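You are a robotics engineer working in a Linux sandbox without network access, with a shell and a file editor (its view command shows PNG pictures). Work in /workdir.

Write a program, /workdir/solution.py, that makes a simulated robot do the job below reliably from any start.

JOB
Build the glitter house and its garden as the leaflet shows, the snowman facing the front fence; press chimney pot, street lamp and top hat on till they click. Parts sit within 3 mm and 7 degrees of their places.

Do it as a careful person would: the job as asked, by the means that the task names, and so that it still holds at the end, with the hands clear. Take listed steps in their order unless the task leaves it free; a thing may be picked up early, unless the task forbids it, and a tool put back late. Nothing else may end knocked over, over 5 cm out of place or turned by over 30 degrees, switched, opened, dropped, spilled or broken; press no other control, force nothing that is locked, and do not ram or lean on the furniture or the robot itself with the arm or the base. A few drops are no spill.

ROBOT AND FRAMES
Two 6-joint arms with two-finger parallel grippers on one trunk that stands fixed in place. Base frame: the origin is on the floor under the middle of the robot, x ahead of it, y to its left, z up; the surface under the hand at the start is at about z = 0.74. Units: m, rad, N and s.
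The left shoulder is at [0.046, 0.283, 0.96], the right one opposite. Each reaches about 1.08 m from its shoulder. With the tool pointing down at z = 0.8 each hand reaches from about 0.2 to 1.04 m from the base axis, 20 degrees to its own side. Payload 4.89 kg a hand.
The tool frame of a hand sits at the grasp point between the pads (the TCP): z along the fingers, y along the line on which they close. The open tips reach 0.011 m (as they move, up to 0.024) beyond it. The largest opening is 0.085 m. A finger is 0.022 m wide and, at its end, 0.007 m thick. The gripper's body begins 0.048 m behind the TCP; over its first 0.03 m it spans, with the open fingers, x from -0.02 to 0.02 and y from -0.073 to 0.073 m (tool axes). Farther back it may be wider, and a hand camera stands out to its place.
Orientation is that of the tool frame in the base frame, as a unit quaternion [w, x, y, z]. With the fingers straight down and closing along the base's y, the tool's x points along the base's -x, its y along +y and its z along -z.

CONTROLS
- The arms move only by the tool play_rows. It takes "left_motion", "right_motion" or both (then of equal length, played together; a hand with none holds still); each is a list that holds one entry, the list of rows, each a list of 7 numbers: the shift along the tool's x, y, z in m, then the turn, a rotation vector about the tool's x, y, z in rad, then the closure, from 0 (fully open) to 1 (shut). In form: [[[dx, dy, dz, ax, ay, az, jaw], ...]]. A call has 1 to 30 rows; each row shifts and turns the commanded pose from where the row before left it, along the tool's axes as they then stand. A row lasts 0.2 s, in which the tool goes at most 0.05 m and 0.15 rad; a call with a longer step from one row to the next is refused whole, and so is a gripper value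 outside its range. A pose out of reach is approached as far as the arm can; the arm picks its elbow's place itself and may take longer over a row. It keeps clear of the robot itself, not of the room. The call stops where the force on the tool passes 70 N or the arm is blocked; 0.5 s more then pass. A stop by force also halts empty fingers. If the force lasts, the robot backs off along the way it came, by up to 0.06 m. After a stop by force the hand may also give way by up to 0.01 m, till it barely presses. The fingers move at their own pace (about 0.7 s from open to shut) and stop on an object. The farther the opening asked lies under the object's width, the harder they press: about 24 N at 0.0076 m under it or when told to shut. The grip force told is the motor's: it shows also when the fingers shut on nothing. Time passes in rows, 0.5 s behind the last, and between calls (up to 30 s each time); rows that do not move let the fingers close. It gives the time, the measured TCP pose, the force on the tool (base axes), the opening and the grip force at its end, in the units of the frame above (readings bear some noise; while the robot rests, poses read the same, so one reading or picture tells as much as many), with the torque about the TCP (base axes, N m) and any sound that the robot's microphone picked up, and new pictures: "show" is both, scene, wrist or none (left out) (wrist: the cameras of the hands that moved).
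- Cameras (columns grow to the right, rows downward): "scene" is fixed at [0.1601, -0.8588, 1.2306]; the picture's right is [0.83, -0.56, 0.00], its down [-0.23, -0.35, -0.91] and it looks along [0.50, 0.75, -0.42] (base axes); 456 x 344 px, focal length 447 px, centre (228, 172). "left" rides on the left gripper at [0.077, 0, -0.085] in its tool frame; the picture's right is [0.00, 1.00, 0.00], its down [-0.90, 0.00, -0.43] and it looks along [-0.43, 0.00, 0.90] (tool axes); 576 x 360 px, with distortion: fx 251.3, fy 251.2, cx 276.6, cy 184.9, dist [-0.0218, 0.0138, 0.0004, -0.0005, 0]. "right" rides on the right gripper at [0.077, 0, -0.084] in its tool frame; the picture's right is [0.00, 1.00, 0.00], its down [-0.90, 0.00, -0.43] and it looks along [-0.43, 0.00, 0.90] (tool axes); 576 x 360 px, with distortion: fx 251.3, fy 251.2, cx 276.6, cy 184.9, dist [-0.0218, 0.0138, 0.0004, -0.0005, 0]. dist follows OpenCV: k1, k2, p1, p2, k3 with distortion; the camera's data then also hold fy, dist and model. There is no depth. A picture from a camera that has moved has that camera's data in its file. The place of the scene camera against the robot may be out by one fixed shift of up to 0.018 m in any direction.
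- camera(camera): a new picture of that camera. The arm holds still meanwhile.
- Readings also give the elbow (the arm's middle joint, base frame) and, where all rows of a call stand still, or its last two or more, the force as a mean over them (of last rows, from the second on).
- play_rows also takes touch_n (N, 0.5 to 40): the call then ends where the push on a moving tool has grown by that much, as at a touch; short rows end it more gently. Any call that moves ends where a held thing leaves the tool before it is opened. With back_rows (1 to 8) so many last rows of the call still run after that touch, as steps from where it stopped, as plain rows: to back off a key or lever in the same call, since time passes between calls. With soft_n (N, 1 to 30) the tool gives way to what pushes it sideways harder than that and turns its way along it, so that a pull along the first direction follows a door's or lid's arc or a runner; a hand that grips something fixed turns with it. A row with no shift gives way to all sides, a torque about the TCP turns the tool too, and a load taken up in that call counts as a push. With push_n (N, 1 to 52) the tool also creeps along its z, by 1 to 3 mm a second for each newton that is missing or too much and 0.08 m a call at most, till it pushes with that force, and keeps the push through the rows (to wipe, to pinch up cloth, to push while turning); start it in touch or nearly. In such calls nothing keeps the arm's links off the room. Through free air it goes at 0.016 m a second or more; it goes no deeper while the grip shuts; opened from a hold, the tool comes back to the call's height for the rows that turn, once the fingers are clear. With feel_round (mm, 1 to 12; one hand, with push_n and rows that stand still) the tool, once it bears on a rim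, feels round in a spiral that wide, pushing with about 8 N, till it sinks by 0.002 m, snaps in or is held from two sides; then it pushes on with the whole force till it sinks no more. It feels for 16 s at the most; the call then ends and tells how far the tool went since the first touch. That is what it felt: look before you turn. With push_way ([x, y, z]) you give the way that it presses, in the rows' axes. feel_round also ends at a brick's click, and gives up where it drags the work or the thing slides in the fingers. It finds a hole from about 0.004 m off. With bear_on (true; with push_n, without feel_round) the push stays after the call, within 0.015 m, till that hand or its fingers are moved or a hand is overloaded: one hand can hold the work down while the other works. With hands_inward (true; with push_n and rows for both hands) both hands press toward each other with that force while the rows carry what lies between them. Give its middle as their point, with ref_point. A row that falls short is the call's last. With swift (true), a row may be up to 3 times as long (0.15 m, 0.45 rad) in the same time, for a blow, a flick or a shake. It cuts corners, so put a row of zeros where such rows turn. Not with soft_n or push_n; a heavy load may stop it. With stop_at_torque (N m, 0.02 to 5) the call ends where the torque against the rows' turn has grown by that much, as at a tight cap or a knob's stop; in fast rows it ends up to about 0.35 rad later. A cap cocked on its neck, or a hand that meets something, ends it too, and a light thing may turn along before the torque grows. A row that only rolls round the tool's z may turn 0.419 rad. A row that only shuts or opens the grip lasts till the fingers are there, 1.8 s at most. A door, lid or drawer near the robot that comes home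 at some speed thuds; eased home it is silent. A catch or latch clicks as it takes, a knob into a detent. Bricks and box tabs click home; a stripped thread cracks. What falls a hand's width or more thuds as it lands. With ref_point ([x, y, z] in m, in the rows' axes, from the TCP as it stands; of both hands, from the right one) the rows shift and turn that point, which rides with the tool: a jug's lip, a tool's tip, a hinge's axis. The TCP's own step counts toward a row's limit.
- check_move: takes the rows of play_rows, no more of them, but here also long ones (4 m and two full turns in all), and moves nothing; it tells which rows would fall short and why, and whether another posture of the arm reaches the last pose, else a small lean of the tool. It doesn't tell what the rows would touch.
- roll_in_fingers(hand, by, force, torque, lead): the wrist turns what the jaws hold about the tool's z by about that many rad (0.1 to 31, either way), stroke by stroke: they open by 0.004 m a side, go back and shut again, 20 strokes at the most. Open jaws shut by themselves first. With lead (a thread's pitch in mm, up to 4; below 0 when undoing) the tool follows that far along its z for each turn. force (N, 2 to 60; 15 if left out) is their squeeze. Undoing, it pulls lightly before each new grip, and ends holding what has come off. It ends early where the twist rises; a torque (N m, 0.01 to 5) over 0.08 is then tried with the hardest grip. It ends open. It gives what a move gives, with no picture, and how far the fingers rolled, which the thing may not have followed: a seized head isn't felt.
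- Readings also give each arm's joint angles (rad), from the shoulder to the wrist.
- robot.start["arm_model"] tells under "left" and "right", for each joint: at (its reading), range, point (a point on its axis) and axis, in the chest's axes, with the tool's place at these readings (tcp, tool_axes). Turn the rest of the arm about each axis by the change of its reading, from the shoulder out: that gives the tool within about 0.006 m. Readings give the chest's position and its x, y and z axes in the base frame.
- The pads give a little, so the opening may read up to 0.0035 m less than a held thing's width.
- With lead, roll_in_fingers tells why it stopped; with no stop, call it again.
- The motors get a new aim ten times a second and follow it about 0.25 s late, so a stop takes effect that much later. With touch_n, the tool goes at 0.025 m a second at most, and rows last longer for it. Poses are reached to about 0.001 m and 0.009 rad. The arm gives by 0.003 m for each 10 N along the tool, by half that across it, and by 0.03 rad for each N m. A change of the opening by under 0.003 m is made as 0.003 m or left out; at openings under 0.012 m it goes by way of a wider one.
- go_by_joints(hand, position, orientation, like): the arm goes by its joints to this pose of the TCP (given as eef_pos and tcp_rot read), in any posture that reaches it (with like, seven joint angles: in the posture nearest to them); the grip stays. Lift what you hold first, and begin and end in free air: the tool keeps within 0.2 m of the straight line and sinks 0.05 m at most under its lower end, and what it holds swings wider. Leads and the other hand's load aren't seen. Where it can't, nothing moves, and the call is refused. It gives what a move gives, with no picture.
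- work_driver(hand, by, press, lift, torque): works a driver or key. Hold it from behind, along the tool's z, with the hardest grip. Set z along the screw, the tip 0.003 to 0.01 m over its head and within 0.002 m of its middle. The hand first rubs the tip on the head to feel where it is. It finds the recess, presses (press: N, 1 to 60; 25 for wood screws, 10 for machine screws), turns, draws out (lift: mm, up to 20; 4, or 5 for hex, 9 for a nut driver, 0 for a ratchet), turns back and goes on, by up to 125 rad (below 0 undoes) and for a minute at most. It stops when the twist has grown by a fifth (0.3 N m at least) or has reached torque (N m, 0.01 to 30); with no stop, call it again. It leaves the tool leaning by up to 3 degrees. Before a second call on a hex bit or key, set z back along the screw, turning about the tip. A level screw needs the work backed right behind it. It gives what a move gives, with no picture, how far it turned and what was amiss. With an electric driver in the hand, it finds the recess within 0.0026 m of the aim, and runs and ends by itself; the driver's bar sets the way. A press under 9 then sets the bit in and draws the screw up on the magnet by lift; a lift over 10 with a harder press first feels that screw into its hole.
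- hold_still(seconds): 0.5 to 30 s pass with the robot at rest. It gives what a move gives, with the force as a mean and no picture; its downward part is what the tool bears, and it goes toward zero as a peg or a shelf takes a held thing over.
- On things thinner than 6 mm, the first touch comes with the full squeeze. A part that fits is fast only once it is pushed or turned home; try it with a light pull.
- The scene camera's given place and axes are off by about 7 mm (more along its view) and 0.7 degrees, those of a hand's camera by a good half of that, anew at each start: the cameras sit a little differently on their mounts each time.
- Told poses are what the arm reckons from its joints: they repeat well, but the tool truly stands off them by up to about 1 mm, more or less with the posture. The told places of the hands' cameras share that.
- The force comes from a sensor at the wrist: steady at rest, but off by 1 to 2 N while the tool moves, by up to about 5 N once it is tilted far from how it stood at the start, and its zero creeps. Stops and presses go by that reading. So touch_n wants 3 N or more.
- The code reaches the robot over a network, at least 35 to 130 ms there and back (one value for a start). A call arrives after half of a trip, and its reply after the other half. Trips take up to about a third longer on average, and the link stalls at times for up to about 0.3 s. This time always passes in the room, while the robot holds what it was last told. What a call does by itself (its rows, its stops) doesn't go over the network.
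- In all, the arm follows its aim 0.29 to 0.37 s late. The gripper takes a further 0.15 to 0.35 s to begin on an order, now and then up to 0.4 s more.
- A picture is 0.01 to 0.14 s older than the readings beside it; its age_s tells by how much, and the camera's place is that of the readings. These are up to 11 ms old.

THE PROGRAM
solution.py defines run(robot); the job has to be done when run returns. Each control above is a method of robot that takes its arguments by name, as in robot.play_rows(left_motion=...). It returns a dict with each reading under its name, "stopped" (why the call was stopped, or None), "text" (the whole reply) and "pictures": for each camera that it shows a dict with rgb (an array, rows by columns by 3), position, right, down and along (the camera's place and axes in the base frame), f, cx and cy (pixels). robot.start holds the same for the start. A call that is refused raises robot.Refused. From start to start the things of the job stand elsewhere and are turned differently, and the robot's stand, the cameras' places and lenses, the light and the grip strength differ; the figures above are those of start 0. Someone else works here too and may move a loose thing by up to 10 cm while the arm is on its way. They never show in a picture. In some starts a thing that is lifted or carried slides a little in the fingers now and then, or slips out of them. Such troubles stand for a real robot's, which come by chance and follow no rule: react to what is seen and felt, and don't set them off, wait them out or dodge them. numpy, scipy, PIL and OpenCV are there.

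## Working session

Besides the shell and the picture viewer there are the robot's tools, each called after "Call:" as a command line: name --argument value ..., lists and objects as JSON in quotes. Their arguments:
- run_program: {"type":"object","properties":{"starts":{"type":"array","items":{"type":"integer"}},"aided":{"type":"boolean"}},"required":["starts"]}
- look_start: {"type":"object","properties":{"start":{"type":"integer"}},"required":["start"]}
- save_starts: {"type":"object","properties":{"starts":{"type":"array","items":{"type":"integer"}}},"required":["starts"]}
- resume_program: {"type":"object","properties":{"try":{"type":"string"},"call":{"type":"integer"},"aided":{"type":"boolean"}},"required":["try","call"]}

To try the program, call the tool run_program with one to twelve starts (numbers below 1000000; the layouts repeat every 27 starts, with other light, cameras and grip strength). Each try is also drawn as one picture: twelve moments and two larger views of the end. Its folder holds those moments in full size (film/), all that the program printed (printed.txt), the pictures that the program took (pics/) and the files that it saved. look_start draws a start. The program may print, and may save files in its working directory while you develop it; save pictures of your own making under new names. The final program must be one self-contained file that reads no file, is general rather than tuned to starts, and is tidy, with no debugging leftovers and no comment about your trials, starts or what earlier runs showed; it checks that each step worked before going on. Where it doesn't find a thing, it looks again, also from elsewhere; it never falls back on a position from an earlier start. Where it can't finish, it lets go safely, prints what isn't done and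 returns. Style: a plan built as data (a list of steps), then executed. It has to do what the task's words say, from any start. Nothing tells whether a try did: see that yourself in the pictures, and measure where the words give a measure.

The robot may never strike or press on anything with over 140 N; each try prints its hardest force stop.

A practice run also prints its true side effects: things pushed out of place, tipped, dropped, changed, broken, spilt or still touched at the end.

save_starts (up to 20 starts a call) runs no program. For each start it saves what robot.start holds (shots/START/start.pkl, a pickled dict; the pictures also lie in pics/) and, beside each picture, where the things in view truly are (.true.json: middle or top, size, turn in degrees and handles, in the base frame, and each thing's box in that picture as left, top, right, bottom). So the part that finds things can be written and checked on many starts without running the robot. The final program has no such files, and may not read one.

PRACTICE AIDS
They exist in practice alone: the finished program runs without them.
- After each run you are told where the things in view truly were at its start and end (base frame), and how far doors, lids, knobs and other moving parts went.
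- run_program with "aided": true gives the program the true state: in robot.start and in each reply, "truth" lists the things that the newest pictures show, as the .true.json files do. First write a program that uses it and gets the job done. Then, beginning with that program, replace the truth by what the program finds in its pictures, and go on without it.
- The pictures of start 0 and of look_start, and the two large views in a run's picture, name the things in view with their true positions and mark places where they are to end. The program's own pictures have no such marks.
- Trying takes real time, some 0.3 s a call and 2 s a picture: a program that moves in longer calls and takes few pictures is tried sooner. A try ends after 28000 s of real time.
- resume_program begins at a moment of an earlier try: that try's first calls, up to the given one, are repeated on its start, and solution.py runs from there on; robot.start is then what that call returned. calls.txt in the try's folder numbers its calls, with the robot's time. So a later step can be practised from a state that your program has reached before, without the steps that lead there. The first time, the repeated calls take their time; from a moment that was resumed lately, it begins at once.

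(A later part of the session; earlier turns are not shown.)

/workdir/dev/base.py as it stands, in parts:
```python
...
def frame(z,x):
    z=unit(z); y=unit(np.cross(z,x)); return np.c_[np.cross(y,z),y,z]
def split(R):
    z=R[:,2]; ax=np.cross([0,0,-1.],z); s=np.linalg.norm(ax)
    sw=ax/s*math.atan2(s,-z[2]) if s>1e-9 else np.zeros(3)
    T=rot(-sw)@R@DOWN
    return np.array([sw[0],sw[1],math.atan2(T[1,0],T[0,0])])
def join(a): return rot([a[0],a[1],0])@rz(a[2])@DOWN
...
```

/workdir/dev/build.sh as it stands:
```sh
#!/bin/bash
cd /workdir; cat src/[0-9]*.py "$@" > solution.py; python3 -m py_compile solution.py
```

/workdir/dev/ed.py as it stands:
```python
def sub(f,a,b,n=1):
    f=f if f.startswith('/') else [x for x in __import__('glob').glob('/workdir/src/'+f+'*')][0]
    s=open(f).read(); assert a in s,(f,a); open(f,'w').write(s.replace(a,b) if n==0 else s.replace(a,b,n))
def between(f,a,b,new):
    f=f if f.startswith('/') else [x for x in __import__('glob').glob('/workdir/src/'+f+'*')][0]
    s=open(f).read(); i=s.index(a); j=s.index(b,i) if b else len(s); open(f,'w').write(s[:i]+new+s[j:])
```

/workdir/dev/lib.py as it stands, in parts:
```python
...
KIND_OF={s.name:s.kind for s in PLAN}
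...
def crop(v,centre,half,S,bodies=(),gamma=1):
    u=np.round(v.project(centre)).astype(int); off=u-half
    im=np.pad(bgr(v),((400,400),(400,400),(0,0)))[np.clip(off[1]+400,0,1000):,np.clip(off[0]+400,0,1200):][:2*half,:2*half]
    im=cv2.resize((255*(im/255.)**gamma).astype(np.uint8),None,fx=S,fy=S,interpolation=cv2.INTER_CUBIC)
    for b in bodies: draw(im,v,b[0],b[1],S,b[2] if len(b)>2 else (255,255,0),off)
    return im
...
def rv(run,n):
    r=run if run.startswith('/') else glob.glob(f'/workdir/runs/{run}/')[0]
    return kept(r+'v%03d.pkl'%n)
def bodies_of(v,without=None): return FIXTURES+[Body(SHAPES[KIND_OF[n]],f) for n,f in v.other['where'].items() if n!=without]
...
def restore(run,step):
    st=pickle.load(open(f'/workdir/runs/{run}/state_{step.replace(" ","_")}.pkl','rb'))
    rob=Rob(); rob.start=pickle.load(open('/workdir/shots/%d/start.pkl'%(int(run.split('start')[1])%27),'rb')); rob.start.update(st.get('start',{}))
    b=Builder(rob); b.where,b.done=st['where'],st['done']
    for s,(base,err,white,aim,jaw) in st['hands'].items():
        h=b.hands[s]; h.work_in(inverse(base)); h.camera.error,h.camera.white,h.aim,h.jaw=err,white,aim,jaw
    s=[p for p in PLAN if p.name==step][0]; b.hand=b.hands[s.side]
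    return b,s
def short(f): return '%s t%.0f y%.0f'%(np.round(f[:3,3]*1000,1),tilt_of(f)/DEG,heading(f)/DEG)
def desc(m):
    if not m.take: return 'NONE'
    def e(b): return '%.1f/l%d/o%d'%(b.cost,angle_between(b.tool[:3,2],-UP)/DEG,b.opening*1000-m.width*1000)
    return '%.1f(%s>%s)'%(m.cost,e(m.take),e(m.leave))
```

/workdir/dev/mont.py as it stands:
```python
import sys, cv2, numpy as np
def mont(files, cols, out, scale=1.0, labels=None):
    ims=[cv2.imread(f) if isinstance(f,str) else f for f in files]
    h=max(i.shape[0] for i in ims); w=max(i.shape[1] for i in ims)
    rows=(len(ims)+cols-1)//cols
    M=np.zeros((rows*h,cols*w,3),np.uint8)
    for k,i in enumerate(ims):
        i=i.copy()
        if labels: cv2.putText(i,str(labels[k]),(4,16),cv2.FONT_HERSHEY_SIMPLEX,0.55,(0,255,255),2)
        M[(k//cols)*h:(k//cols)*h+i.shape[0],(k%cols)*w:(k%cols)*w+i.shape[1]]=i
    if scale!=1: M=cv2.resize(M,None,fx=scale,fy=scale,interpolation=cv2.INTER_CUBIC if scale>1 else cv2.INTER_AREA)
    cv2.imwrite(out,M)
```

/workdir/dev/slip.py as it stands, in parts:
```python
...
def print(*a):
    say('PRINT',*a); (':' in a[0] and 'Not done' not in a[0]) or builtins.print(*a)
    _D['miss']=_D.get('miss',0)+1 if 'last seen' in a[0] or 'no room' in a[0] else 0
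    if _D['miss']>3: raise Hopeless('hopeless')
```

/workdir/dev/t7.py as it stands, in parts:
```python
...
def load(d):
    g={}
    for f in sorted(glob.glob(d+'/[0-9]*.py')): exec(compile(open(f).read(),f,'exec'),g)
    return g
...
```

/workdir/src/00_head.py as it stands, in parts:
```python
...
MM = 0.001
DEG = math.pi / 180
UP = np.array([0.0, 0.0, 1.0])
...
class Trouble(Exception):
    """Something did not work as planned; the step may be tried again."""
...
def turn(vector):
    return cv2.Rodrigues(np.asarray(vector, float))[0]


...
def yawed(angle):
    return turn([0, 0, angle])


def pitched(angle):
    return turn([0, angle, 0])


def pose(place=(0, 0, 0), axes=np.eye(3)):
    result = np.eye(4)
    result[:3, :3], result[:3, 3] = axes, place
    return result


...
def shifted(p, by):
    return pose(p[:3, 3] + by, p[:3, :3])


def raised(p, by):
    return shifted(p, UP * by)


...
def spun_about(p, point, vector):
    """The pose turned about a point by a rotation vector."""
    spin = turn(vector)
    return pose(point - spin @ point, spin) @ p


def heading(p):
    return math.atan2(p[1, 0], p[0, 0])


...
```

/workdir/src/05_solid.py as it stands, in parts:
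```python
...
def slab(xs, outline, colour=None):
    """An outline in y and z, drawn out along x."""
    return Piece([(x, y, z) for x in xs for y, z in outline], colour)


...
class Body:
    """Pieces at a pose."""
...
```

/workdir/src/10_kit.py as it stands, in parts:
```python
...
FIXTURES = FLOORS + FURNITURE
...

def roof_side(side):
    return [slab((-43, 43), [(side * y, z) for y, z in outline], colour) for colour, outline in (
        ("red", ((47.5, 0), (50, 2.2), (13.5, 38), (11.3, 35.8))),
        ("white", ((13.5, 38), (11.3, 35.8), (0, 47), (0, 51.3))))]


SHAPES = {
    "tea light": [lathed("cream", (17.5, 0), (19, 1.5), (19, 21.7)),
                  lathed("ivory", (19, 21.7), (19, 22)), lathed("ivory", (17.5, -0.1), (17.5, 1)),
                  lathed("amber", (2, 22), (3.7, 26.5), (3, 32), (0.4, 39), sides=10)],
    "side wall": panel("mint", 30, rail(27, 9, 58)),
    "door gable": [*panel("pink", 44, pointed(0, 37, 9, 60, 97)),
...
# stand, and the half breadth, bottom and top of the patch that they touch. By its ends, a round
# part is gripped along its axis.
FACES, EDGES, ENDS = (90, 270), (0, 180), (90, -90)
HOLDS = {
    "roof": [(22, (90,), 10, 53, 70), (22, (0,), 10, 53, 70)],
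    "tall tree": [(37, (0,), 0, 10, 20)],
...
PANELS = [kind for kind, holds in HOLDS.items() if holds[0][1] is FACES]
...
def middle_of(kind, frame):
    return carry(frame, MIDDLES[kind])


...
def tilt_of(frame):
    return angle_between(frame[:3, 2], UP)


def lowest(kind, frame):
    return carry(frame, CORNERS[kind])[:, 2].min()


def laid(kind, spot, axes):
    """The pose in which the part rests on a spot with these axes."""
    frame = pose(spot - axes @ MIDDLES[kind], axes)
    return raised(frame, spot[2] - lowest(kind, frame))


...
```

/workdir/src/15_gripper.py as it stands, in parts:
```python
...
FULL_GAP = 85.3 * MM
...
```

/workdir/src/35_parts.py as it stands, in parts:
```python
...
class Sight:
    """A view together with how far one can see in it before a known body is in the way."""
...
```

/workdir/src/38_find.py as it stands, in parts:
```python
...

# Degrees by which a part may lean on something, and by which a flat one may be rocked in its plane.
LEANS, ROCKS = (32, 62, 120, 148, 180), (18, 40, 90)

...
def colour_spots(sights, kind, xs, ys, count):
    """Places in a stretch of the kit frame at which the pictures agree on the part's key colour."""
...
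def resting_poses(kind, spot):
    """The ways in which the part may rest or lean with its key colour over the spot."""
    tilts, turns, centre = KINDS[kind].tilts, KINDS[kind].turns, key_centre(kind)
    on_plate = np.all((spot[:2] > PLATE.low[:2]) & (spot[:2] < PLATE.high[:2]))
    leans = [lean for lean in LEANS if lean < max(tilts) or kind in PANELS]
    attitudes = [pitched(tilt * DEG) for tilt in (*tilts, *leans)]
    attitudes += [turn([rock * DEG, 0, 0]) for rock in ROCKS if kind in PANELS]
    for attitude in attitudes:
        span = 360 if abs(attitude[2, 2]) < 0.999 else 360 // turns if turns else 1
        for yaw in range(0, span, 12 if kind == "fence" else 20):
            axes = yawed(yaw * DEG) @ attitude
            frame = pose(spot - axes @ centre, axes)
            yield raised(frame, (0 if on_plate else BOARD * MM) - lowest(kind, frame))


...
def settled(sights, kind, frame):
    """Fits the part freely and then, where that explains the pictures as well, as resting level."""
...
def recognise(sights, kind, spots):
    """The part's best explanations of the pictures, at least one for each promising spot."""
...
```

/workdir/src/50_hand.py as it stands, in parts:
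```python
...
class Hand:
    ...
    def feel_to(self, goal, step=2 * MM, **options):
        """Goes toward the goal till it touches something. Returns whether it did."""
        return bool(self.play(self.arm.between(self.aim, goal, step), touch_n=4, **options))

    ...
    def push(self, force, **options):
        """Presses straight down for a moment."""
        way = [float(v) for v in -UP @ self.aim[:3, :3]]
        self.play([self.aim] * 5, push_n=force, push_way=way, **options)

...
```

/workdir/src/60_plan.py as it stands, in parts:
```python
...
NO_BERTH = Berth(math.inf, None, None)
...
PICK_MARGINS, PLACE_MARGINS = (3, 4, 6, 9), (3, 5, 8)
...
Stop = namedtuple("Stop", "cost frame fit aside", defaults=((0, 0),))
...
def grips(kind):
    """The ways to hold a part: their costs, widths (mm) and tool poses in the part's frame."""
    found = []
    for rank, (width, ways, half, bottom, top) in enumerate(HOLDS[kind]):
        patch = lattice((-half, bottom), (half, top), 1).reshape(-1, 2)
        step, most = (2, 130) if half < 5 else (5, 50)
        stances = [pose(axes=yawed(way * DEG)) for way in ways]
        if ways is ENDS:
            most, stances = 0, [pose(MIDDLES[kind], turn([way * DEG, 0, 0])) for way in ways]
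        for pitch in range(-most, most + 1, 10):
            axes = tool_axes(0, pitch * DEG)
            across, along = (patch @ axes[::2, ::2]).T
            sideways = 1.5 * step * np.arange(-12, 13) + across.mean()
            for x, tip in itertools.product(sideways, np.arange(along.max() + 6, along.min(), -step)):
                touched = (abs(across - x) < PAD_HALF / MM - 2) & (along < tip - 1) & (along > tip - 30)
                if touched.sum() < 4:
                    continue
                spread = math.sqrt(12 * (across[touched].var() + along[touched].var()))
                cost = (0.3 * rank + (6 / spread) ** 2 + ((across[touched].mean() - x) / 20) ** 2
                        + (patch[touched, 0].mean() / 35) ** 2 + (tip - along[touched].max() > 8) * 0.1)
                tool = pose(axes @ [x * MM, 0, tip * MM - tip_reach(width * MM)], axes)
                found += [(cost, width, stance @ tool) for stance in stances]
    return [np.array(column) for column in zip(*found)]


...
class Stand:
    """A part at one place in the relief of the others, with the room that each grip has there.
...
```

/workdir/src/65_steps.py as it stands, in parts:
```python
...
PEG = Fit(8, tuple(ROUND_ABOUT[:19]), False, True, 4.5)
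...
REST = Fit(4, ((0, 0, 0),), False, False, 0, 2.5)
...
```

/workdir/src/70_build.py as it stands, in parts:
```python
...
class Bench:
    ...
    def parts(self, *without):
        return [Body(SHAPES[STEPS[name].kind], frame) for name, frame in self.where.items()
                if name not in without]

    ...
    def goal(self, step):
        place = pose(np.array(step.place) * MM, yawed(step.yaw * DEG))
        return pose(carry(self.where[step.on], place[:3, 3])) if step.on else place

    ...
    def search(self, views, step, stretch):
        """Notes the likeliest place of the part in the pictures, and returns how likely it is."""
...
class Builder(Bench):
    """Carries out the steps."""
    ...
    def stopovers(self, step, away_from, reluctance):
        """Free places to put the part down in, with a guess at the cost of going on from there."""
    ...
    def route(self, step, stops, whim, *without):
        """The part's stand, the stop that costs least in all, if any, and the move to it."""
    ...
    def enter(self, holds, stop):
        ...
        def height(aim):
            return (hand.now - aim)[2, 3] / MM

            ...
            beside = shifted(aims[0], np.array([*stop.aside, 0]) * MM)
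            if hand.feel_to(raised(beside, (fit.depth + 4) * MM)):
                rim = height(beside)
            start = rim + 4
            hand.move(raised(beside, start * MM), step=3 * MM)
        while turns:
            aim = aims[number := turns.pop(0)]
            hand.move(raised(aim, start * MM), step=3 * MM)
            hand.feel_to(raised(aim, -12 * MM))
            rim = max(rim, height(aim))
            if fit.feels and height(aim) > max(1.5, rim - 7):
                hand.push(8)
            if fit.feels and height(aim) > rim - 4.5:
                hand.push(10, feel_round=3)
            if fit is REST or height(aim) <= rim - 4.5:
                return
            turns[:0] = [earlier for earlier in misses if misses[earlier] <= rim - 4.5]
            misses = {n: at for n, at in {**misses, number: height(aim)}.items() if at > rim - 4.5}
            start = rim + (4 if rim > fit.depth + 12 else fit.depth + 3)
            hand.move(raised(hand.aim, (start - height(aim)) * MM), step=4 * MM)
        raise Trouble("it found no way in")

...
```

View /workdir/v/a.png

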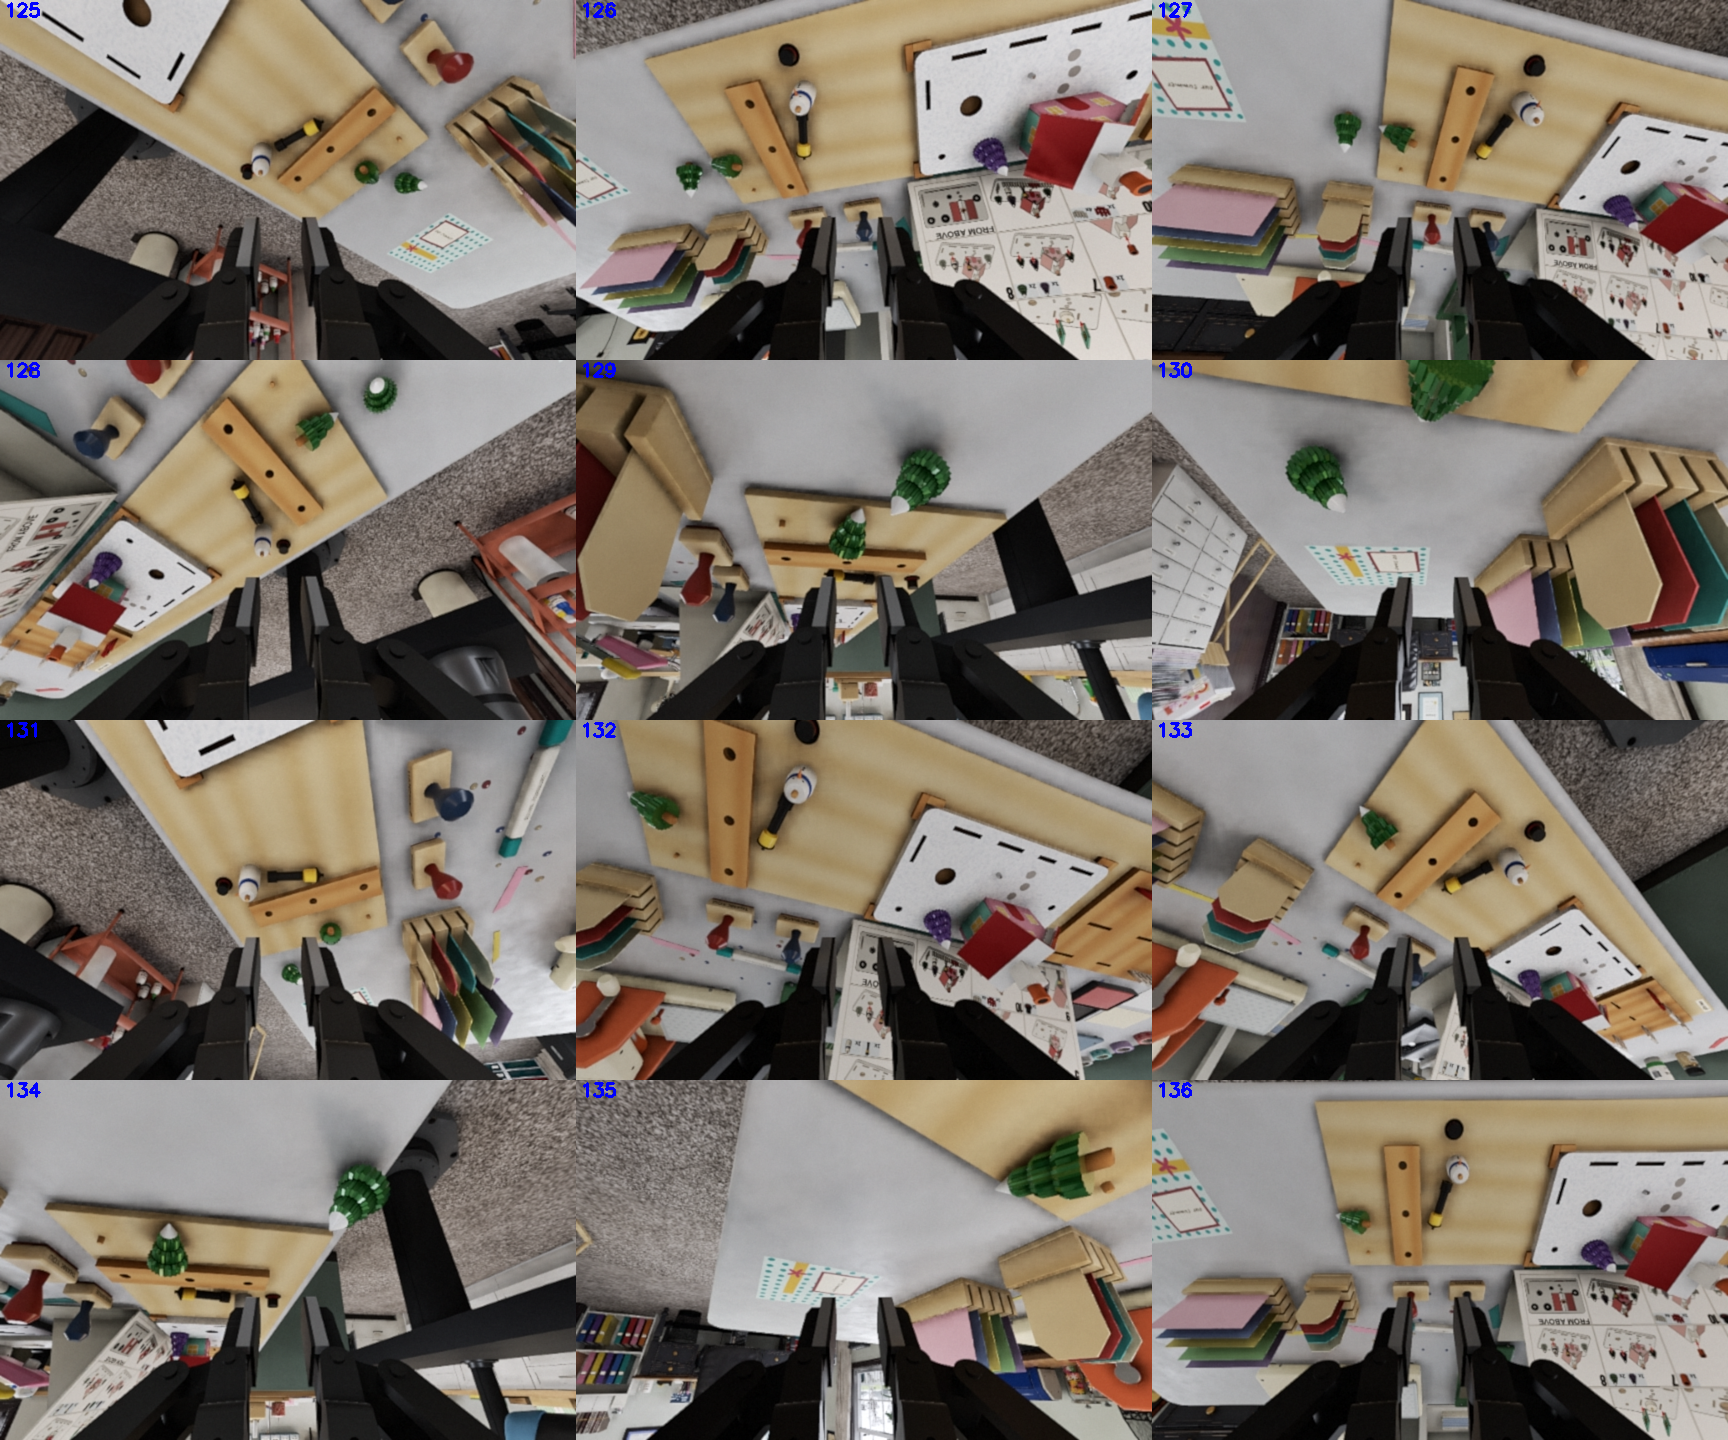

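```bash
cd /workdir; grep -H "close v.* tree .* t[234][0-9] \|search v.* tree .* t3[0-9] " runs/0*/log.txt | grep " 0\.[4-9]" | cut -d/ -f2- | sed 's/log.txt://' | cut -c1-130 | head -40; echo; grep -H FAILED runs/0*/log.txt | cut -d/ -f2- | sed 's/log.txt://' | cut -c1-100; echo; cat runs/0{28,29,31,47}*/log.txt | grep -c "SLIP.*tree"
```

```text
029_start18/[525 1188 1582] search v119 left tree 0.74 [ -63.5 -442.7  -19.9] t38 y-76
029_start18/[531 1210 1598] close v123 left tree 0.69 [ -63.3 -442.9  -18.9] t39 y-76 err [ 0.4 -0.6  1.1] tilt 38.8/38.0
031_start1017/[2433 5484 8639] close v459 back tree 0.41 [-13.7  93.   -6. ] t28 y141 err [-5.3  3.8 -0.1] tilt 28.1/0.0
031_start1017/[2455 5545 8707] close v467 back tree 0.41 [-14.3  92.4  -6.8] t27 y143 err [-5.5  3.1 -0.6] tilt 27.3/0.0
031_start1022/[472 1076 1577] search v110 back tree 0.75 [ -95.3 -315.3  -11.8] t37 y-178
031_start1022/[477 1090 1596] close v114 back tree 0.76 [ -94.9 -314.7  -10.1] t38 y-157 err [-0.3  0.6  0.5] tilt 37.8/38.0
047_start3009/[541 1241 1826] search v131 back tree 0.73 [ -86.9 -496.2  -19.9] t34 y21
047_start3013/[598 1374 1722] close v159 left tree 0.78 [-6.1 98.9  1.3] t20 y4 -
047_start3019/[990 2446 2963] search v344 tall tree 0.31 [ 114.  -147.7    0.9] t33 y-40
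047_start3019/[1010 2504 3023] close v354 tall tree 0.41 [ 113.7 -141.1  -14.4] t28 y-40 -
047_start3019/[1033 2553 3077] close v360 tall tree 0.40 [ 112.6 -143.7  -12.1] t27 y-21 -

028_start10/[1259 3867 5805] FAILED side fence the side fence would not go into its place
028_start17/[1115 2722 3911] FAILED middle fence the middle fence would not go into its place
028_start20/[1333 3409 4951] FAILED middle fence the middle fence would not go into its place
028_start21/[1713 6123 9140] FAILED side fence the side fence would not go into its place
028_start22/[1674 5358 7914] FAILED side fence the side fence would not go into its place
028_start23/[955 2332 2950] FAILED left tree the left tree would not go into its place
028_start23/[1587 3649 4788] FAILED middle fence the middle fence would not go into its place
028_start24/[1203 2952 4423] FAILED snowman the snowman would not go into its place
028_start26/[785 1984 2200] FAILED chimney pot the chimney pot would not go into its place
028_start7/[1041 2971 4088] FAILED door gable the door gable would not go into its place
028_start7/[1714 4500 5788] FAILED gate the gate would not go into its place
029_start2/[190 529 775] FAILED right wall hopeless
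029_start20/[411 1400 1933] FAILED tea light hopeless
029_start20/[1268 3366 4347] FAILED snowman the snowman would not go into its place
029_start4/[615 1504 1712] FAILED left wall the left wall would not go into its place
029_start4/[1140 2610 3064] FAILED top hat hopeless
029_start7/[576 1274 1521] FAILED left wall the left wall would not go into its place
031_start1015/[1125 2600 3933] FAILED side fence the side fence would not go into its place
031_start1016/[911 2041 3588] FAILED tall tree the tall tree would not go into its place
031_start1016/[1098 2520 4109] FAILED back tree hopeless
031_start1016/[1875 5027 8032] FAILED right fence the right fence would not go into its place
031_start1016/[2288 6308 9994] FAILED side fence hopeless
031_start1017/[2243 5005 7756] FAILED tall tree the tall tree would not go into its place
047_start3009/[661 1548 2129] FAILED back tree hopeless
047_start3017/[2116 5524 8562] FAILED top hat hopeless
047_start3019/[711 1762 2172] FAILED roof hopeless
047_start3019/[1192 2913 3497] FAILED tall tree the tall tree would not go into its place
047_start3019/[1472 3495 4125] FAILED back tree the back tree would not go into its place

79
```

```bash
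cd /workdir/dev; cat ed.py; cat lib.py | head -60
```

```text
def sub(f,a,b,n=1):
    f=f if f.startswith('/') else [x for x in __import__('glob').glob('/workdir/src/'+f+'*')][0]
    s=open(f).read(); assert a in s,(f,a); open(f,'w').write(s.replace(a,b) if n==0 else s.replace(a,b,n))
def between(f,a,b,new):
    f=f if f.startswith('/') else [x for x in __import__('glob').glob('/workdir/src/'+f+'*')][0]
    s=open(f).read(); i=s.index(a); j=s.index(b,i) if b else len(s); open(f,'w').write(s[:i]+new+s[j:])
import glob, sys, os, pickle, json, time
sys.path.insert(0,'/workdir/dev')
from mont import mont
for _f in sorted(glob.glob('/workdir/src/[0-9]*.py')): exec(compile(open(_f).read(),_f,'exec'))
KIND_OF={s.name:s.kind for s in PLAN}
np.set_printoptions(suppress=True, linewidth=200, precision=3)
def load_pic(f):
    j=json.load(open(f[:-4]+'.json')); j['rgb']=cv2.imread(f)[...,::-1]; return j
def truth(s):
    T={}
    for c in ('scene','right','left'):
        for t in json.load(open(f'/workdir/shots/{s}/pics/000_{c}.true.json'))['things']: T[(t['name'],tuple(t['centre']))]=t
    return list(T.values())
def true_kit(s):
    g=[t for t in truth(s) if t['name']=='garden gate'][0]['centre']; return pose([g[0]+0.065,g[1]-0.202,0.762])
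def kept(f,base=np.eye(4)):
    d=pickle.load(open(f,'rb')); c=Camera(); c.error=d['error']; c.white=d.get('white'); v=View(d,c,base,base@d['tool'],d['gap']); v.other=d.get('other'); return v
def bgr(v): return np.ascontiguousarray((v.rgb[...,::-1]*255).round().astype(np.uint8))
def rect(v,o,ex,ey,w,h,res):
    a,b=np.meshgrid((np.arange(int(w/res))+.5)*res-w/2,(np.arange(int(h/res))+.5)*res-h/2)
    return v.sample(bgr(v),v.project(np.array(o)+a[...,None]*np.array(ex)+b[...,None]*np.array(ey)),True)
from vis import grid
def lastrun(): return sorted(glob.glob('/workdir/runs/*/'))[-1]
def draw(im,v,pieces,frame,S=1,col=(0,255,0),off=(0,0)):
    for p in pieces:
        P=carry(frame,p.corners)
        h=ConvexHull(p.corners); 
        es=set()
        for k,(s,nb) in enumerate(zip(h.simplices,h.neighbors)):
            for j in range(3):
                n1,n2=h.equations[k],h.equations[nb[j]]
                e=carry(inverse(frame),v.eye[:3,3]); f1=n1[:3]@e+n1[3]>0; f2=n2[:3]@e+n2[3]>0
                if f1!=f2 or (f1 and n1[:3]@n2[:3]<0.5 and p.colour is None): es.add(tuple(sorted(np.delete(s,j))))
        for a,b in es:
            L=P[a]+np.linspace(0,1,20)[:,None]*(P[b]-P[a]); L=L[carry(inverse(v.eye),L)[:,2]>0.03]
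            q=carry(inverse(v.eye),L); L=L[np.hypot(q[:,0],q[:,1])<1.6*q[:,2]]
            if len(L)>1: cv2.polylines(im,[np.round(((v.project(L)-off+.5)*S-.5)*8).astype(np.int32)],False,col,1,cv2.LINE_AA,3)
    return im
def crop(v,centre,half,S,bodies=(),gamma=1):
    u=np.round(v.project(centre)).astype(int); off=u-half
    im=np.pad(bgr(v),((400,400),(400,400),(0,0)))[np.clip(off[1]+400,0,1000):,np.clip(off[0]+400,0,1200):][:2*half,:2*half]
    im=cv2.resize((255*(im/255.)**gamma).astype(np.uint8),None,fx=S,fy=S,interpolation=cv2.INTER_CUBIC)
    for b in bodies: draw(im,v,b[0],b[1],S,b[2] if len(b)>2 else (255,255,0),off)
    return im
NAMES={'side wall':'side wall','back gable':'back gable','door gable':'door gable','garden gate':'gate','picket fence':'fence','small glitter tree':'small tree','tall glitter tree':'tall tree','battery tea light':'tea light','glitter roof':'roof','snowman':'snowman','chimney pot':'chimney pot','street lamp':'street lamp','top hat':'top hat'}
DATA=sorted(glob.glob('/workdir/runs/01[23]_start*/'),key=lambda r:int(r[:-1].split('start')[1]))
def sno(r): return int(r.rstrip('/').split('start')[1])
def data(r):
    d=json.load(open(r+'truth.json')); return np.array(d['kr']),np.array(d['kl']),d['things']
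def views_of(r,names,side='right'):
    kr,kl,T=data(r); k=kr if side=='right' else kl
    W=plate_white([kept(r+f'cal_{side}{i}.pkl') for i in range(4)],k); vs=[kept(r+n+'.pkl',inverse(k)) for n in names]
    for v in vs: v.camera.white=W
    return vs
def vs_truth(kind,frame,T):
    c=carry(frame,MIDDLES[kind]); ts=[t for t in T if NAMES.get(t['name'])==kind]
    if not ts: return None
    t=min(ts,key=lambda t:np.linalg.norm(c-t['centre'])); 
    return (c-t['centre'])*1000,tilt_of(frame)/DEG,t['tilt'],wrapped((heading(frame)-(t['yaw']+90)*DEG)*max(KINDS[kind].turns,1))/max(KINDS[kind].turns,1)/DEG if KINDS[kind].turns else 0
def rv(run,n):
```

```bash
cd /workdir/dev; sed -n 60,80p lib.py; ./py - <<'EOF'
from ed import *
sub('38','''# Degrees by which a part may lean on something, and by which a flat one may be rocked in its plane.
LEANS, ROCKS = (32, 62, 120, 148, 180), (18, 40, 90)''','''# Degrees by which a part may lean on something, by which a flat one may be rocked in its plane, and
# by which the roof may have rolled about its ridge.
LEANS, ROCKS, ROLLS = (32, 62, 120, 148, 180), (18, 40, 90), (30, 120)''')
sub('38','''    attitudes += [turn([rock * DEG, 0, 0]) for rock in ROCKS if kind in PANELS]
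''','''    rocks = ROCKS if kind in PANELS else ROLLS if kind == "roof" else ()
    attitudes += [turn([rock * DEG, 0, 0]) for rock in rocks]
''')
sub('60','''        step, most = (2, 130) if half < 5 else (5, 50)
''','''        step, most = (2, 130) if half < 5 else (5, 70 if kind == "roof" else 50)
''')
sub('70','''            hand.feel_to(raised(aim, -12 * MM))
            rim = max(rim, height(aim))
            if fit.feels and height(aim) > max(1.5, rim - 7):
                hand.push(8)
''','''            if not hand.feel_to(raised(aim, -12 * MM)) and fit is PEG:
                raise Trouble("there is no peg under it")
            rim = max(rim, height(aim))
            half_on = fit is PEG and rim - 4.5 < height(aim) < rim - 2.5
            if half_on or fit.feels and height(aim) > max(1.5, rim - 7):
                hand.push(8)
''')
sub('70','''            if fit is REST or height(aim) <= rim - 4.5:
                return
''','''            if fit is REST or height(aim) <= rim - 4.5 or fit is PEG and hand.clicked:
                return
''')
EOF
cat > w2.py <<'EOF'
from lib import *
run='/workdir/runs/047_start3019'
for ns in ((94,95,96,97),(101,102),(113,114)):
    vs=[rv(run,n) for n in ns]; w={k:f for k,f in vs[0].other['where'].items() if k!='roof'}
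    bodies=FIXTURES+[Body(SHAPES[KIND_OF[k]],f) for k,f in w.items()]
    S=[Sight(v,bodies) for v in vs]; t=time.time()
    spots=colour_spots(S,'roof',(-0.148,0.16),(-0.25,0.25),5)
    F=sorted(recognise(S,'roof',spots),key=lambda f:-f.score)
    print(ns,len(spots),'%.1fs'%(time.time()-t))
    for f in F[:3]: print('  %.2f'%f.score,f.frame[:3,3]*1000,tilt_of(f.frame)/DEG,heading(f.frame)/DEG,lowest('roof',f.frame)*1000)
    pickle.dump(F[0].frame,open('/tmp/roof.pkl','wb'))
    ims=[crop(v,middle_of('roof',F[0].frame),110,2,[(SHAPES['roof'],F[0].frame)]) for v in vs[:2]]
    cv2.imwrite('/workdir/v/r%d.png'%ns[0],np.hstack(ims))
cv2.imwrite('/workdir/v/a.png',np.vstack([cv2.imread('/workdir/v/r%d.png'%n) for n in (94,113)]))
EOF
./py w2.py
```

```text
def rv(run,n):
    r=run if run.startswith('/') else glob.glob(f'/workdir/runs/{run}/')[0]
    return kept(r+'v%03d.pkl'%n)
def bodies_of(v,without=None): return FIXTURES+[Body(SHAPES[KIND_OF[n]],f) for n,f in v.other['where'].items() if n!=without]
class Rob:
    def check_move(s,**k): return {'text':'every row is in reach'}
def restore(run,step):
    st=pickle.load(open(f'/workdir/runs/{run}/state_{step.replace(" ","_")}.pkl','rb'))
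    rob=Rob(); rob.start=pickle.load(open('/workdir/shots/%d/start.pkl'%(int(run.split('start')[1])%27),'rb')); rob.start.update(st.get('start',{}))
    b=Builder(rob); b.where,b.done=st['where'],st['done']
    for s,(base,err,white,aim,jaw) in st['hands'].items():
        h=b.hands[s]; h.work_in(inverse(base)); h.camera.error,h.camera.white,h.aim,h.jaw=err,white,aim,jaw
    s=[p for p in PLAN if p.name==step][0]; b.hand=b.hands[s.side]
    return b,s
def short(f): return '%s t%.0f y%.0f'%(np.round(f[:3,3]*1000,1),tilt_of(f)/DEG,heading(f)/DEG)
def desc(m):
    if not m.take: return 'NONE'
    def e(b): return '%.1f/l%d/o%d'%(b.cost,angle_between(b.tool[:3,2],-UP)/DEG,b.opening*1000-m.width*1000)
    return '%.1f(%s>%s)'%(m.cost,e(m.take),e(m.leave))Traceback (most recent call last):
  File "/workdir/dev/w2.py", line 4, in <module>
    vs=[rv(run,n) for n in ns]; w={k:f for k,f in vs[0].other['where'].items() if k!='roof'}
        ~~^^^^^^^
  File "/workdir/dev/lib.py", line 62, in rv
    return kept(r+'v%03d.pkl'%n)
  File "/workdir/dev/lib.py", line 17, in kept
    d=pickle.load(open(f,'rb')); c=Camera(); c.error=d['error']; c.white=d.get('white'); v=View(d,c,base,base@d['tool'],d['gap']); v.other=d.get('other'); return v
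                  ~~~~^^^^^^^^
FileNotFoundError: [Errno 2] No such file or directory: '/workdir/runs/047_start3019v094.pkl'
```

```bash
cd /workdir/dev; sed -i "s|run='/workdir/runs/047_start3019'|run='047_start3019'|" w2.py; ./py w2.py
```

```text
(94, 95, 96, 97) 1 2.2s
  0.40 [ 29.83  -69.407  44.199] 119.32905068251094 -14.541466992208072 -0.6208541427175918
  0.27 [ 16.347 -76.493  48.791] 59.6219454447634 89.05722090031469 6.967038358310668
  0.24 [ 35.866 -78.306  51.137] 118.36888735368592 -57.06963523311751 3.8890655982757245
(101, 102) 2 2.0s
  0.52 [ 29.962 -70.244  43.241] 119.1740859621292 -13.872050903914417 -1.4970196298855487
  0.33 [ 28.129 -87.828  37.438] 61.78103721072405 78.70794215496963 -15.286594137672548
  0.31 [   7.327 -107.472   37.626] 82.03223329514924 67.99083665797457 -8.271297803213201
(113, 114) 1 1.2s
  0.40 [ 30.701 -69.265  43.982] 119.57129448372724 -14.333666462562164 -0.6560369689780771
  0.33 [ 40.225 -99.256  31.101] 51.40837626067595 69.05458205024051 -5.267178059415168
  0.32 [ 22.877 -88.498  41.689] 63.84279829836368 23.762181943270235 -3.8033967565604536
```

View /workdir/v/a.png

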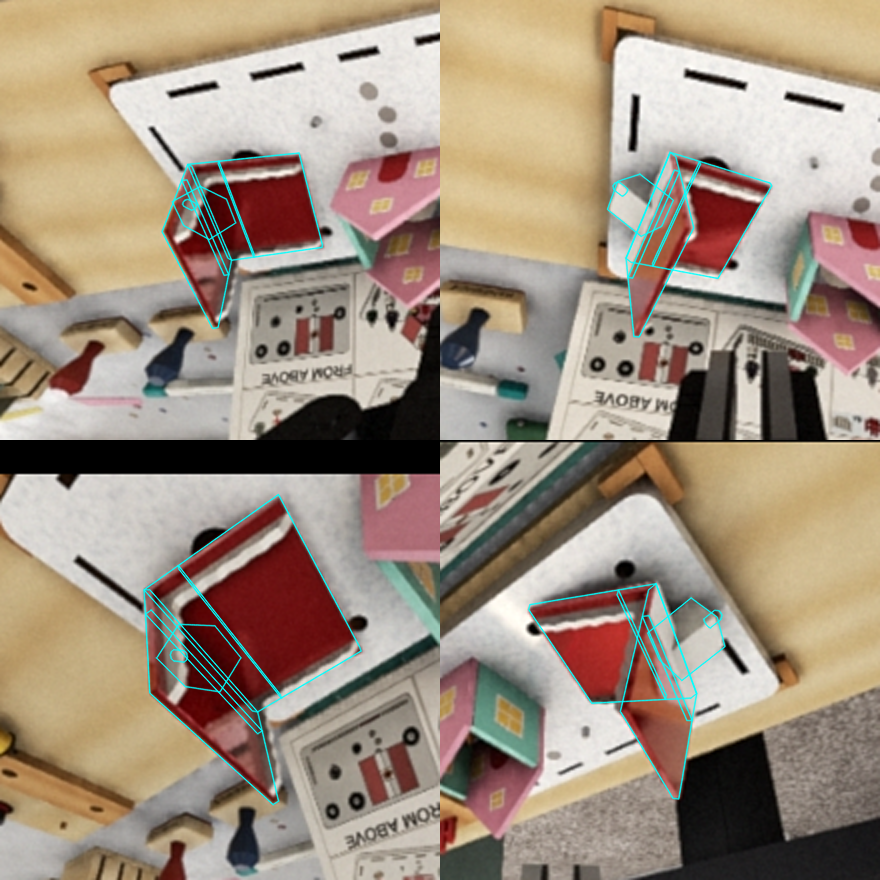

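```bash
cd /workdir/dev; cat > w3.py <<'EOF'
from lib import *
import re
def side2(side,ribs):
    P=[slab((-43, 43), [(side * y, z) for y, z in outline], colour) for colour, outline in (
        ("red", ((47.5, 0), (50, 2.2), (13.5, 38), (0, 46.8))),
        ("white", ((13.5, 38), (11.3, 35.8), (0, 47), (0, 51.3))))]
    if ribs: P+=[slab(xs,[(side*y,z) for y,z in ((44,3.5),(44-ribs*.7,3.5-ribs*.5),(0,47-ribs*1.4),(0,46.9))],'white') for xs in ((-36.5,-33.5),(33.5,36.5))]
    return P
old=SHAPES['roof']
cases=[('047_start3019',n,pickle.load(open('/tmp/roof.pkl','rb'))) for n in (101,113)]
for f in sorted(glob.glob('/workdir/runs/044_*/log.txt')):
    for l in open(f):
        m=re.search(r'close v(\d+) roof 0.\d+ \[(.*?)\] t(\d+) y(-?\d+)',l)
        if m: cases.append((f.split('/')[-2],int(m.group(1)),pose(np.array([float(x) for x in m.group(2).split()])*MM,yawed(int(m.group(4))*DEG))))
R=[]
for run,n,fr in cases:
    vs=[rv(run,n),rv(run,n+1)]; S=[Sight(v,bodies_of(v,'roof')) for v in vs]; out=[]
    for shape in (old,side2(-1,0)+side2(1,0)+old[4:],side2(-1,5)+side2(1,5)+old[4:]):
        SHAPES['roof']=shape; f=settled(S,'roof',fr); out.append((f.score,*(f.frame[:3,3]-fr[:3,3])*1000))
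    print(run,n,' | '.join('%.2f %4.1f %4.1f %4.1f'%o for o in out))
EOF
./py w3.py
cat > w4.py <<'EOF'
from lib import *
b,s=restore('047_start3019','roof'); f0=pickle.load(open('/tmp/roof.pkl','rb'))
for where in ((0,0,0),(-0.02,-0.15,-0.013)):
  for yaw in range(0,360,45):
    f=shifted(spun_about(f0,middle_of('roof',f0),UP*yaw*DEG),np.array(where)); b.where['roof']=f; t=time.time()
    place=Stop(0,b.goal(s),s.fit,s.aside); stops=[place,*b.stopovers(s,middle_of('roof',f),0)]
    src,stop,m=b.route(s,stops,0)
    print(where,yaw,'place' if stop is place else stop and short(stop.frame),desc(m),'%.0fs'%(time.time()-t))
EOF
./py w4.py
```

```text
047_start3019 101 0.51 -0.8 -1.0 -0.7 | 0.63 -0.9 -1.3 -1.0 | 0.60 -0.9 -1.2 -0.9
047_start3019 113 0.41  0.0 -0.0 -0.0 | 0.48  0.1  0.1  0.0 | 0.48 -0.1  0.1 -0.1
044_start2057 86 0.65 -0.0 -0.1 -1.2 | 0.62  0.2  0.0  0.5 | 0.61  0.2  0.0  0.4
044_start2057 90 0.63 -0.0  0.0 -0.0 | 0.65  0.2 -0.5  0.9 | 0.65  0.2 -0.5  0.9
044_start51 63 0.78 -0.0 -0.0 -1.7 | 0.75  0.0 -0.0 -1.1 | 0.74  0.0  0.0 -1.1
044_start51 67 0.77 -0.0  0.0 -0.0 | 0.78  0.2 -0.6  0.4 | 0.77  0.2 -0.5  0.4
044_start52 59 0.80  0.0 -0.0 -0.2 | 0.85  0.0  0.1  0.3 | 0.85  0.0  0.1  0.3
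044_start52 63 0.75  0.0  0.0 -0.0 | 0.76  0.3 -0.8  0.5 | 0.76  0.3 -0.8  0.6
044_start53 63 0.75  0.0  0.1 -0.4 | 0.76  0.1 -0.0  0.5 | 0.77  0.1  0.0  0.5
044_start53 67 0.71 -0.0 -0.0  0.0 | 0.73  0.2 -1.6  1.0 | 0.73  0.1 -1.6  1.0
044_start55 67 0.67  0.0  0.0 -0.3 | 0.67  0.0  0.0 -0.4 | 0.65  0.0 -0.0 -0.4
044_start55 71 0.66 -0.0  0.0  0.0 | 0.71 -0.1 -1.3  1.0 | 0.71 -0.1 -1.5  1.0
044_start56 64 0.69 -0.0 -0.0 -0.6 | 0.70 -0.0 -0.0 -0.6 | 0.67 -0.1 -0.0 -0.6
044_start56 68 0.68  0.0  0.0 -0.1 | 0.69  0.2 -0.1  0.5 | 0.67  0.3 -0.1  0.5
044_start57 65 0.75  0.0 -0.1 -0.4 | 0.76  0.1 -0.0  0.6 | 0.76  0.1 -0.0  0.6
044_start57 69 0.67  0.0 -0.0  0.0 | 0.67 -0.0 -1.4  1.6 | 0.67 -0.1 -1.4  1.6
044_start58 63 0.78 -0.0 -0.0 -0.8 | 0.81  0.0 -0.0 -0.4 | 0.81  0.0 -0.0 -0.4
044_start58 67 0.75 -0.0  0.1 -0.0 | 0.76  0.1 -0.6  0.5 | 0.75  0.1 -0.6  0.5
044_start59 61 0.72 -0.0  0.0 -0.6 | 0.71 -0.1  0.2 -0.2 | 0.69 -0.1  0.2 -0.2
044_start59 65 0.75 -0.0  0.0  0.0 | 0.80  0.1 -0.6  0.5 | 0.80  0.1 -0.6  0.5
044_start60 63 0.73  0.0 -0.0 -0.2 | 0.77 -0.0 -0.0  1.0 | 0.77 -0.0 -0.0  1.0
044_start60 67 0.68 -0.1  0.1  0.0 | 0.69 -0.0 -1.1  1.3 | 0.68 -0.1 -1.1  1.3
044_start61 63 0.68 -0.0  0.0 -0.3 | 0.69 -0.0  0.0 -0.3 | 0.66 -0.0  0.0 -0.3
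044_start61 67 0.76  0.0  0.0  0.0 | 0.77  0.0 -0.3  0.5 | 0.77  0.0 -0.3  0.5
(0, 0, 0) 0 place 1.4(0.7/l59/o12>0.6/l59/o16) 1s
(0, 0, 0) 45 place 1.4(0.7/l59/o12>0.6/l59/o16) 0s
(0, 0, 0) 90 None NONE 2s
(0, 0, 0) 135 None NONE 2s
(0, 0, 0) 180 None NONE 2s
(0, 0, 0) 225 None NONE 2s
(0, 0, 0) 270 place 1.4(0.5/l59/o18>0.6/l59/o16) 0s
(0, 0, 0) 315 place 1.4(0.5/l59/o18>0.6/l59/o16) 0s
(-0.02, -0.15, -0.013) 0 place 1.7(0.6/l59/o18>0.6/l59/o16) 0s
(-0.02, -0.15, -0.013) 45 [ -31.3 -158.8   31.6] t120 y31 1.3(0.6/l49/o12>0.4/l49/o16) 1s
(-0.02, -0.15, -0.013) 90 [-134.9 -177.6   31.6] t120 y76 1.1(0.4/l49/o18>0.4/l49/o16) 1s
(-0.02, -0.15, -0.013) 135 None NONE 2s
(-0.02, -0.15, -0.013) 180 place 1.4(0.7/l59/o12>0.6/l59/o16) 0s
(-0.02, -0.15, -0.013) 225 place 1.4(0.7/l59/o12>0.6/l59/o16) 0s
(-0.02, -0.15, -0.013) 270 None NONE 2s
(-0.02, -0.15, -0.013) 315 None NONE 2s
```

```bash
cd /workdir/dev; ./py - <<'EOF'
from ed import *
between('10','def roof_side(side):','SHAPES = {','''def roof_side(side):
    """A slope with its snow, and under it the ribs that go outside the gables."""
    rib = (44, 3.5), (40.5, 1), (0, 40), (0, 46.9)
    return [slab(xs, [(side * y, z) for y, z in outline], colour) for xs, colour, outline in (
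        ((-43, 43), "red", ((47.5, 0), (50, 2.2), (13.5, 38), (11.3, 35.8))),
        ((-43, 43), "white", ((13.5, 38), (11.3, 35.8), (0, 47), (0, 51.3))),
        ((-36.5, -33.5), "white", rib), ((33.5, 36.5), "white", rib))]


''')
sub('10','''# part is gripped along its axis.
FACES, EDGES, ENDS = (90, 270), (0, 180), (90, -90)
HOLDS = {
    "roof": [(22, (90,), 10, 53, 70), (22, (0,), 10, 53, 70)],''','''# part is gripped along its axis; the patch on the roof's slope is measured from the ridge.
FACES, EDGES, ENDS, SLOPE = (90, 270), (0, 180), (90, -90), (180, 0)
HOLDS = {
    "roof": [(22, (90,), 10, 53, 70), (22, (0,), 10, 53, 70), (3, SLOPE, 20, 44, 67)],''')
sub('60','''        for pitch in range(-most''','''        if ways is SLOPE:
            stances = [pose(49.2 * MM * UP, turn([-135 * DEG, 0, 0])) @ stance for stance in stances]
        for pitch in range(-most''')
EOF
./py w4.py
cat > w5.py <<'EOF'
from lib import *
b,s=restore('047_start3019','roof')
print('normal'); 
place=Stop(0,b.goal(s),s.fit,s.aside); f=b.where['roof']; t=time.time()
print(desc(b.route(s,[place,*b.stopovers(s,middle_of('roof',f),0)],0)[2]),'%.0fs'%(time.time()-t))
for spot in ((-0.03,-0.2,-0.013),(-0.08,-0.21,-0.013)):
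  for yaw in range(0,360,45):
    f=laid('roof',np.array(spot),yawed(yaw*DEG)@pitched(90*DEG)); b.where['roof']=f; t=time.time()
    stops=[place,*b.stopovers(s,middle_of('roof',f),0)]
    src,stop,m=b.route(s,stops,0)
    print(spot,yaw,'place' if stop is place else stop and short(stop.frame),desc(m),m.width,'%.0fs'%(time.time()-t))
EOF
./py w5.py
```

```text
(0, 0, 0) 0 place 1.4(0.7/l59/o12>0.6/l59/o16) 1s
(0, 0, 0) 45 place 1.4(0.7/l59/o12>0.6/l59/o16) 0s
(0, 0, 0) 90 [-141. -186.   30.] t90 y0 2.2(0.7/l42/o18>0.8/l50/o16) 3s
(0, 0, 0) 135 [-141. -186.   30.] t90 y0 2.2(0.8/l51/o18>0.7/l40/o16) 2s
(0, 0, 0) 180 [-141. -186.   30.] t90 y0 2.2(0.7/l42/o18>0.8/l50/o16) 2s
(0, 0, 0) 225 [-141. -186.   30.] t90 y0 2.2(0.7/l42/o18>0.8/l50/o16) 2s
(0, 0, 0) 270 place 1.4(0.5/l59/o18>0.6/l59/o16) 0s
(0, 0, 0) 315 place 1.4(0.5/l59/o18>0.6/l59/o16) 0s
(-0.02, -0.15, -0.013) 0 place 1.7(0.6/l59/o18>0.6/l59/o16) 0s
(-0.02, -0.15, -0.013) 45 [-141. -186.   30.] t90 y0 2.2(0.7/l42/o18>0.8/l50/o16) 2s
(-0.02, -0.15, -0.013) 90 [-141. -186.   30.] t90 y0 2.2(0.7/l42/o18>0.8/l50/o16) 2s
(-0.02, -0.15, -0.013) 135 [-141. -186.   30.] t90 y0 2.2(0.8/l51/o18>0.7/l40/o16) 2s
(-0.02, -0.15, -0.013) 180 place 1.4(0.7/l59/o12>0.6/l59/o16) 0s
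(-0.02, -0.15, -0.013) 225 place 1.4(0.7/l59/o12>0.6/l59/o16) 0s
(-0.02, -0.15, -0.013) 270 [-141. -186.   30.] t90 y0 2.2(0.7/l42/o18>0.8/l50/o16) 2s
(-0.02, -0.15, -0.013) 315 [-141. -186.   30.] t90 y0 2.2(0.8/l42/o18>0.8/l50/o16) 2s
normal
0.4(0.1/l0/o18>0.2/l0/o16) 1s
(-0.03, -0.2, -0.013) 0 place 1.0(0.3/l40/o18>0.4/l50/o16) 0.022 0s
(-0.03, -0.2, -0.013) 45 place 1.0(0.3/l40/o18>0.4/l50/o16) 0.022 0s
(-0.03, -0.2, -0.013) 90 place 1.1(0.3/l40/o18>0.4/l50/o16) 0.022 0s
(-0.03, -0.2, -0.013) 135 place 1.0(0.4/l50/o18>0.3/l39/o16) 0.022 0s
(-0.03, -0.2, -0.013) 180 place 1.0(0.4/l50/o18>0.3/l39/o16) 0.022 0s
(-0.03, -0.2, -0.013) 225 place 1.1(0.3/l30/o18>0.5/l59/o16) 0.022 0s
(-0.03, -0.2, -0.013) 270 place 1.1(0.2/l30/o18>0.5/l59/o16) 0.022 0s
(-0.03, -0.2, -0.013) 315 place 1.0(0.3/l39/o18>0.4/l50/o16) 0.022 0s
(-0.08, -0.21, -0.013) 0 place 1.0(0.3/l40/o18>0.4/l50/o16) 0.022 0s
(-0.08, -0.21, -0.013) 45 place 1.0(0.3/l40/o18>0.4/l50/o16) 0.022 0s
(-0.08, -0.21, -0.013) 90 place 1.1(0.3/l40/o18>0.4/l50/o16) 0.022 0s
(-0.08, -0.21, -0.013) 135 place 1.0(0.4/l50/o18>0.3/l39/o16) 0.022 0s
(-0.08, -0.21, -0.013) 180 place 1.1(0.2/l30/o18>0.6/l59/o16) 0.022 0s
(-0.08, -0.21, -0.013) 225 place 1.1(0.3/l30/o18>0.5/l59/o16) 0.022 0s
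(-0.08, -0.21, -0.013) 270 place 1.1(0.3/l30/o18>0.5/l59/o16) 0.022 0s
(-0.08, -0.21, -0.013) 315 place 1.1(0.3/l39/o18>0.4/l50/o16) 0.022 0s
```

```bash
cd /workdir/dev; cat > /tmp/lost.py <<'EOF'

_restored=Builder.find_plate
def _lost(b):
    _restored(b)
    for h in b.hands.values(): h.aim=h.now; h.jaw=float(np.clip(1-h.gap/FULL_GAP,0,1))
    b.hand=b.hands['right']; b.where.pop('roof',None); _S['calls']=374
Builder.find_plate=_lost
EOF
cat > /tmp/noch.py <<'EOF'

_berth=Stand.berth
def _b(s,i):
    if s.kind=='roof' and s.margins is PICK_MARGINS and tilt_of(s.relief.parts[-1].frame)>110*DEG and grips('roof')[1][i]>10: return NO_BERTH
    return _berth(s,i)
Stand.berth=_b
EOF
UNTIL="chimney pot" ./py resume.py 047_start3019 "roof" /tmp/lost.py /tmp/noch.py
```

```text
call 353
```

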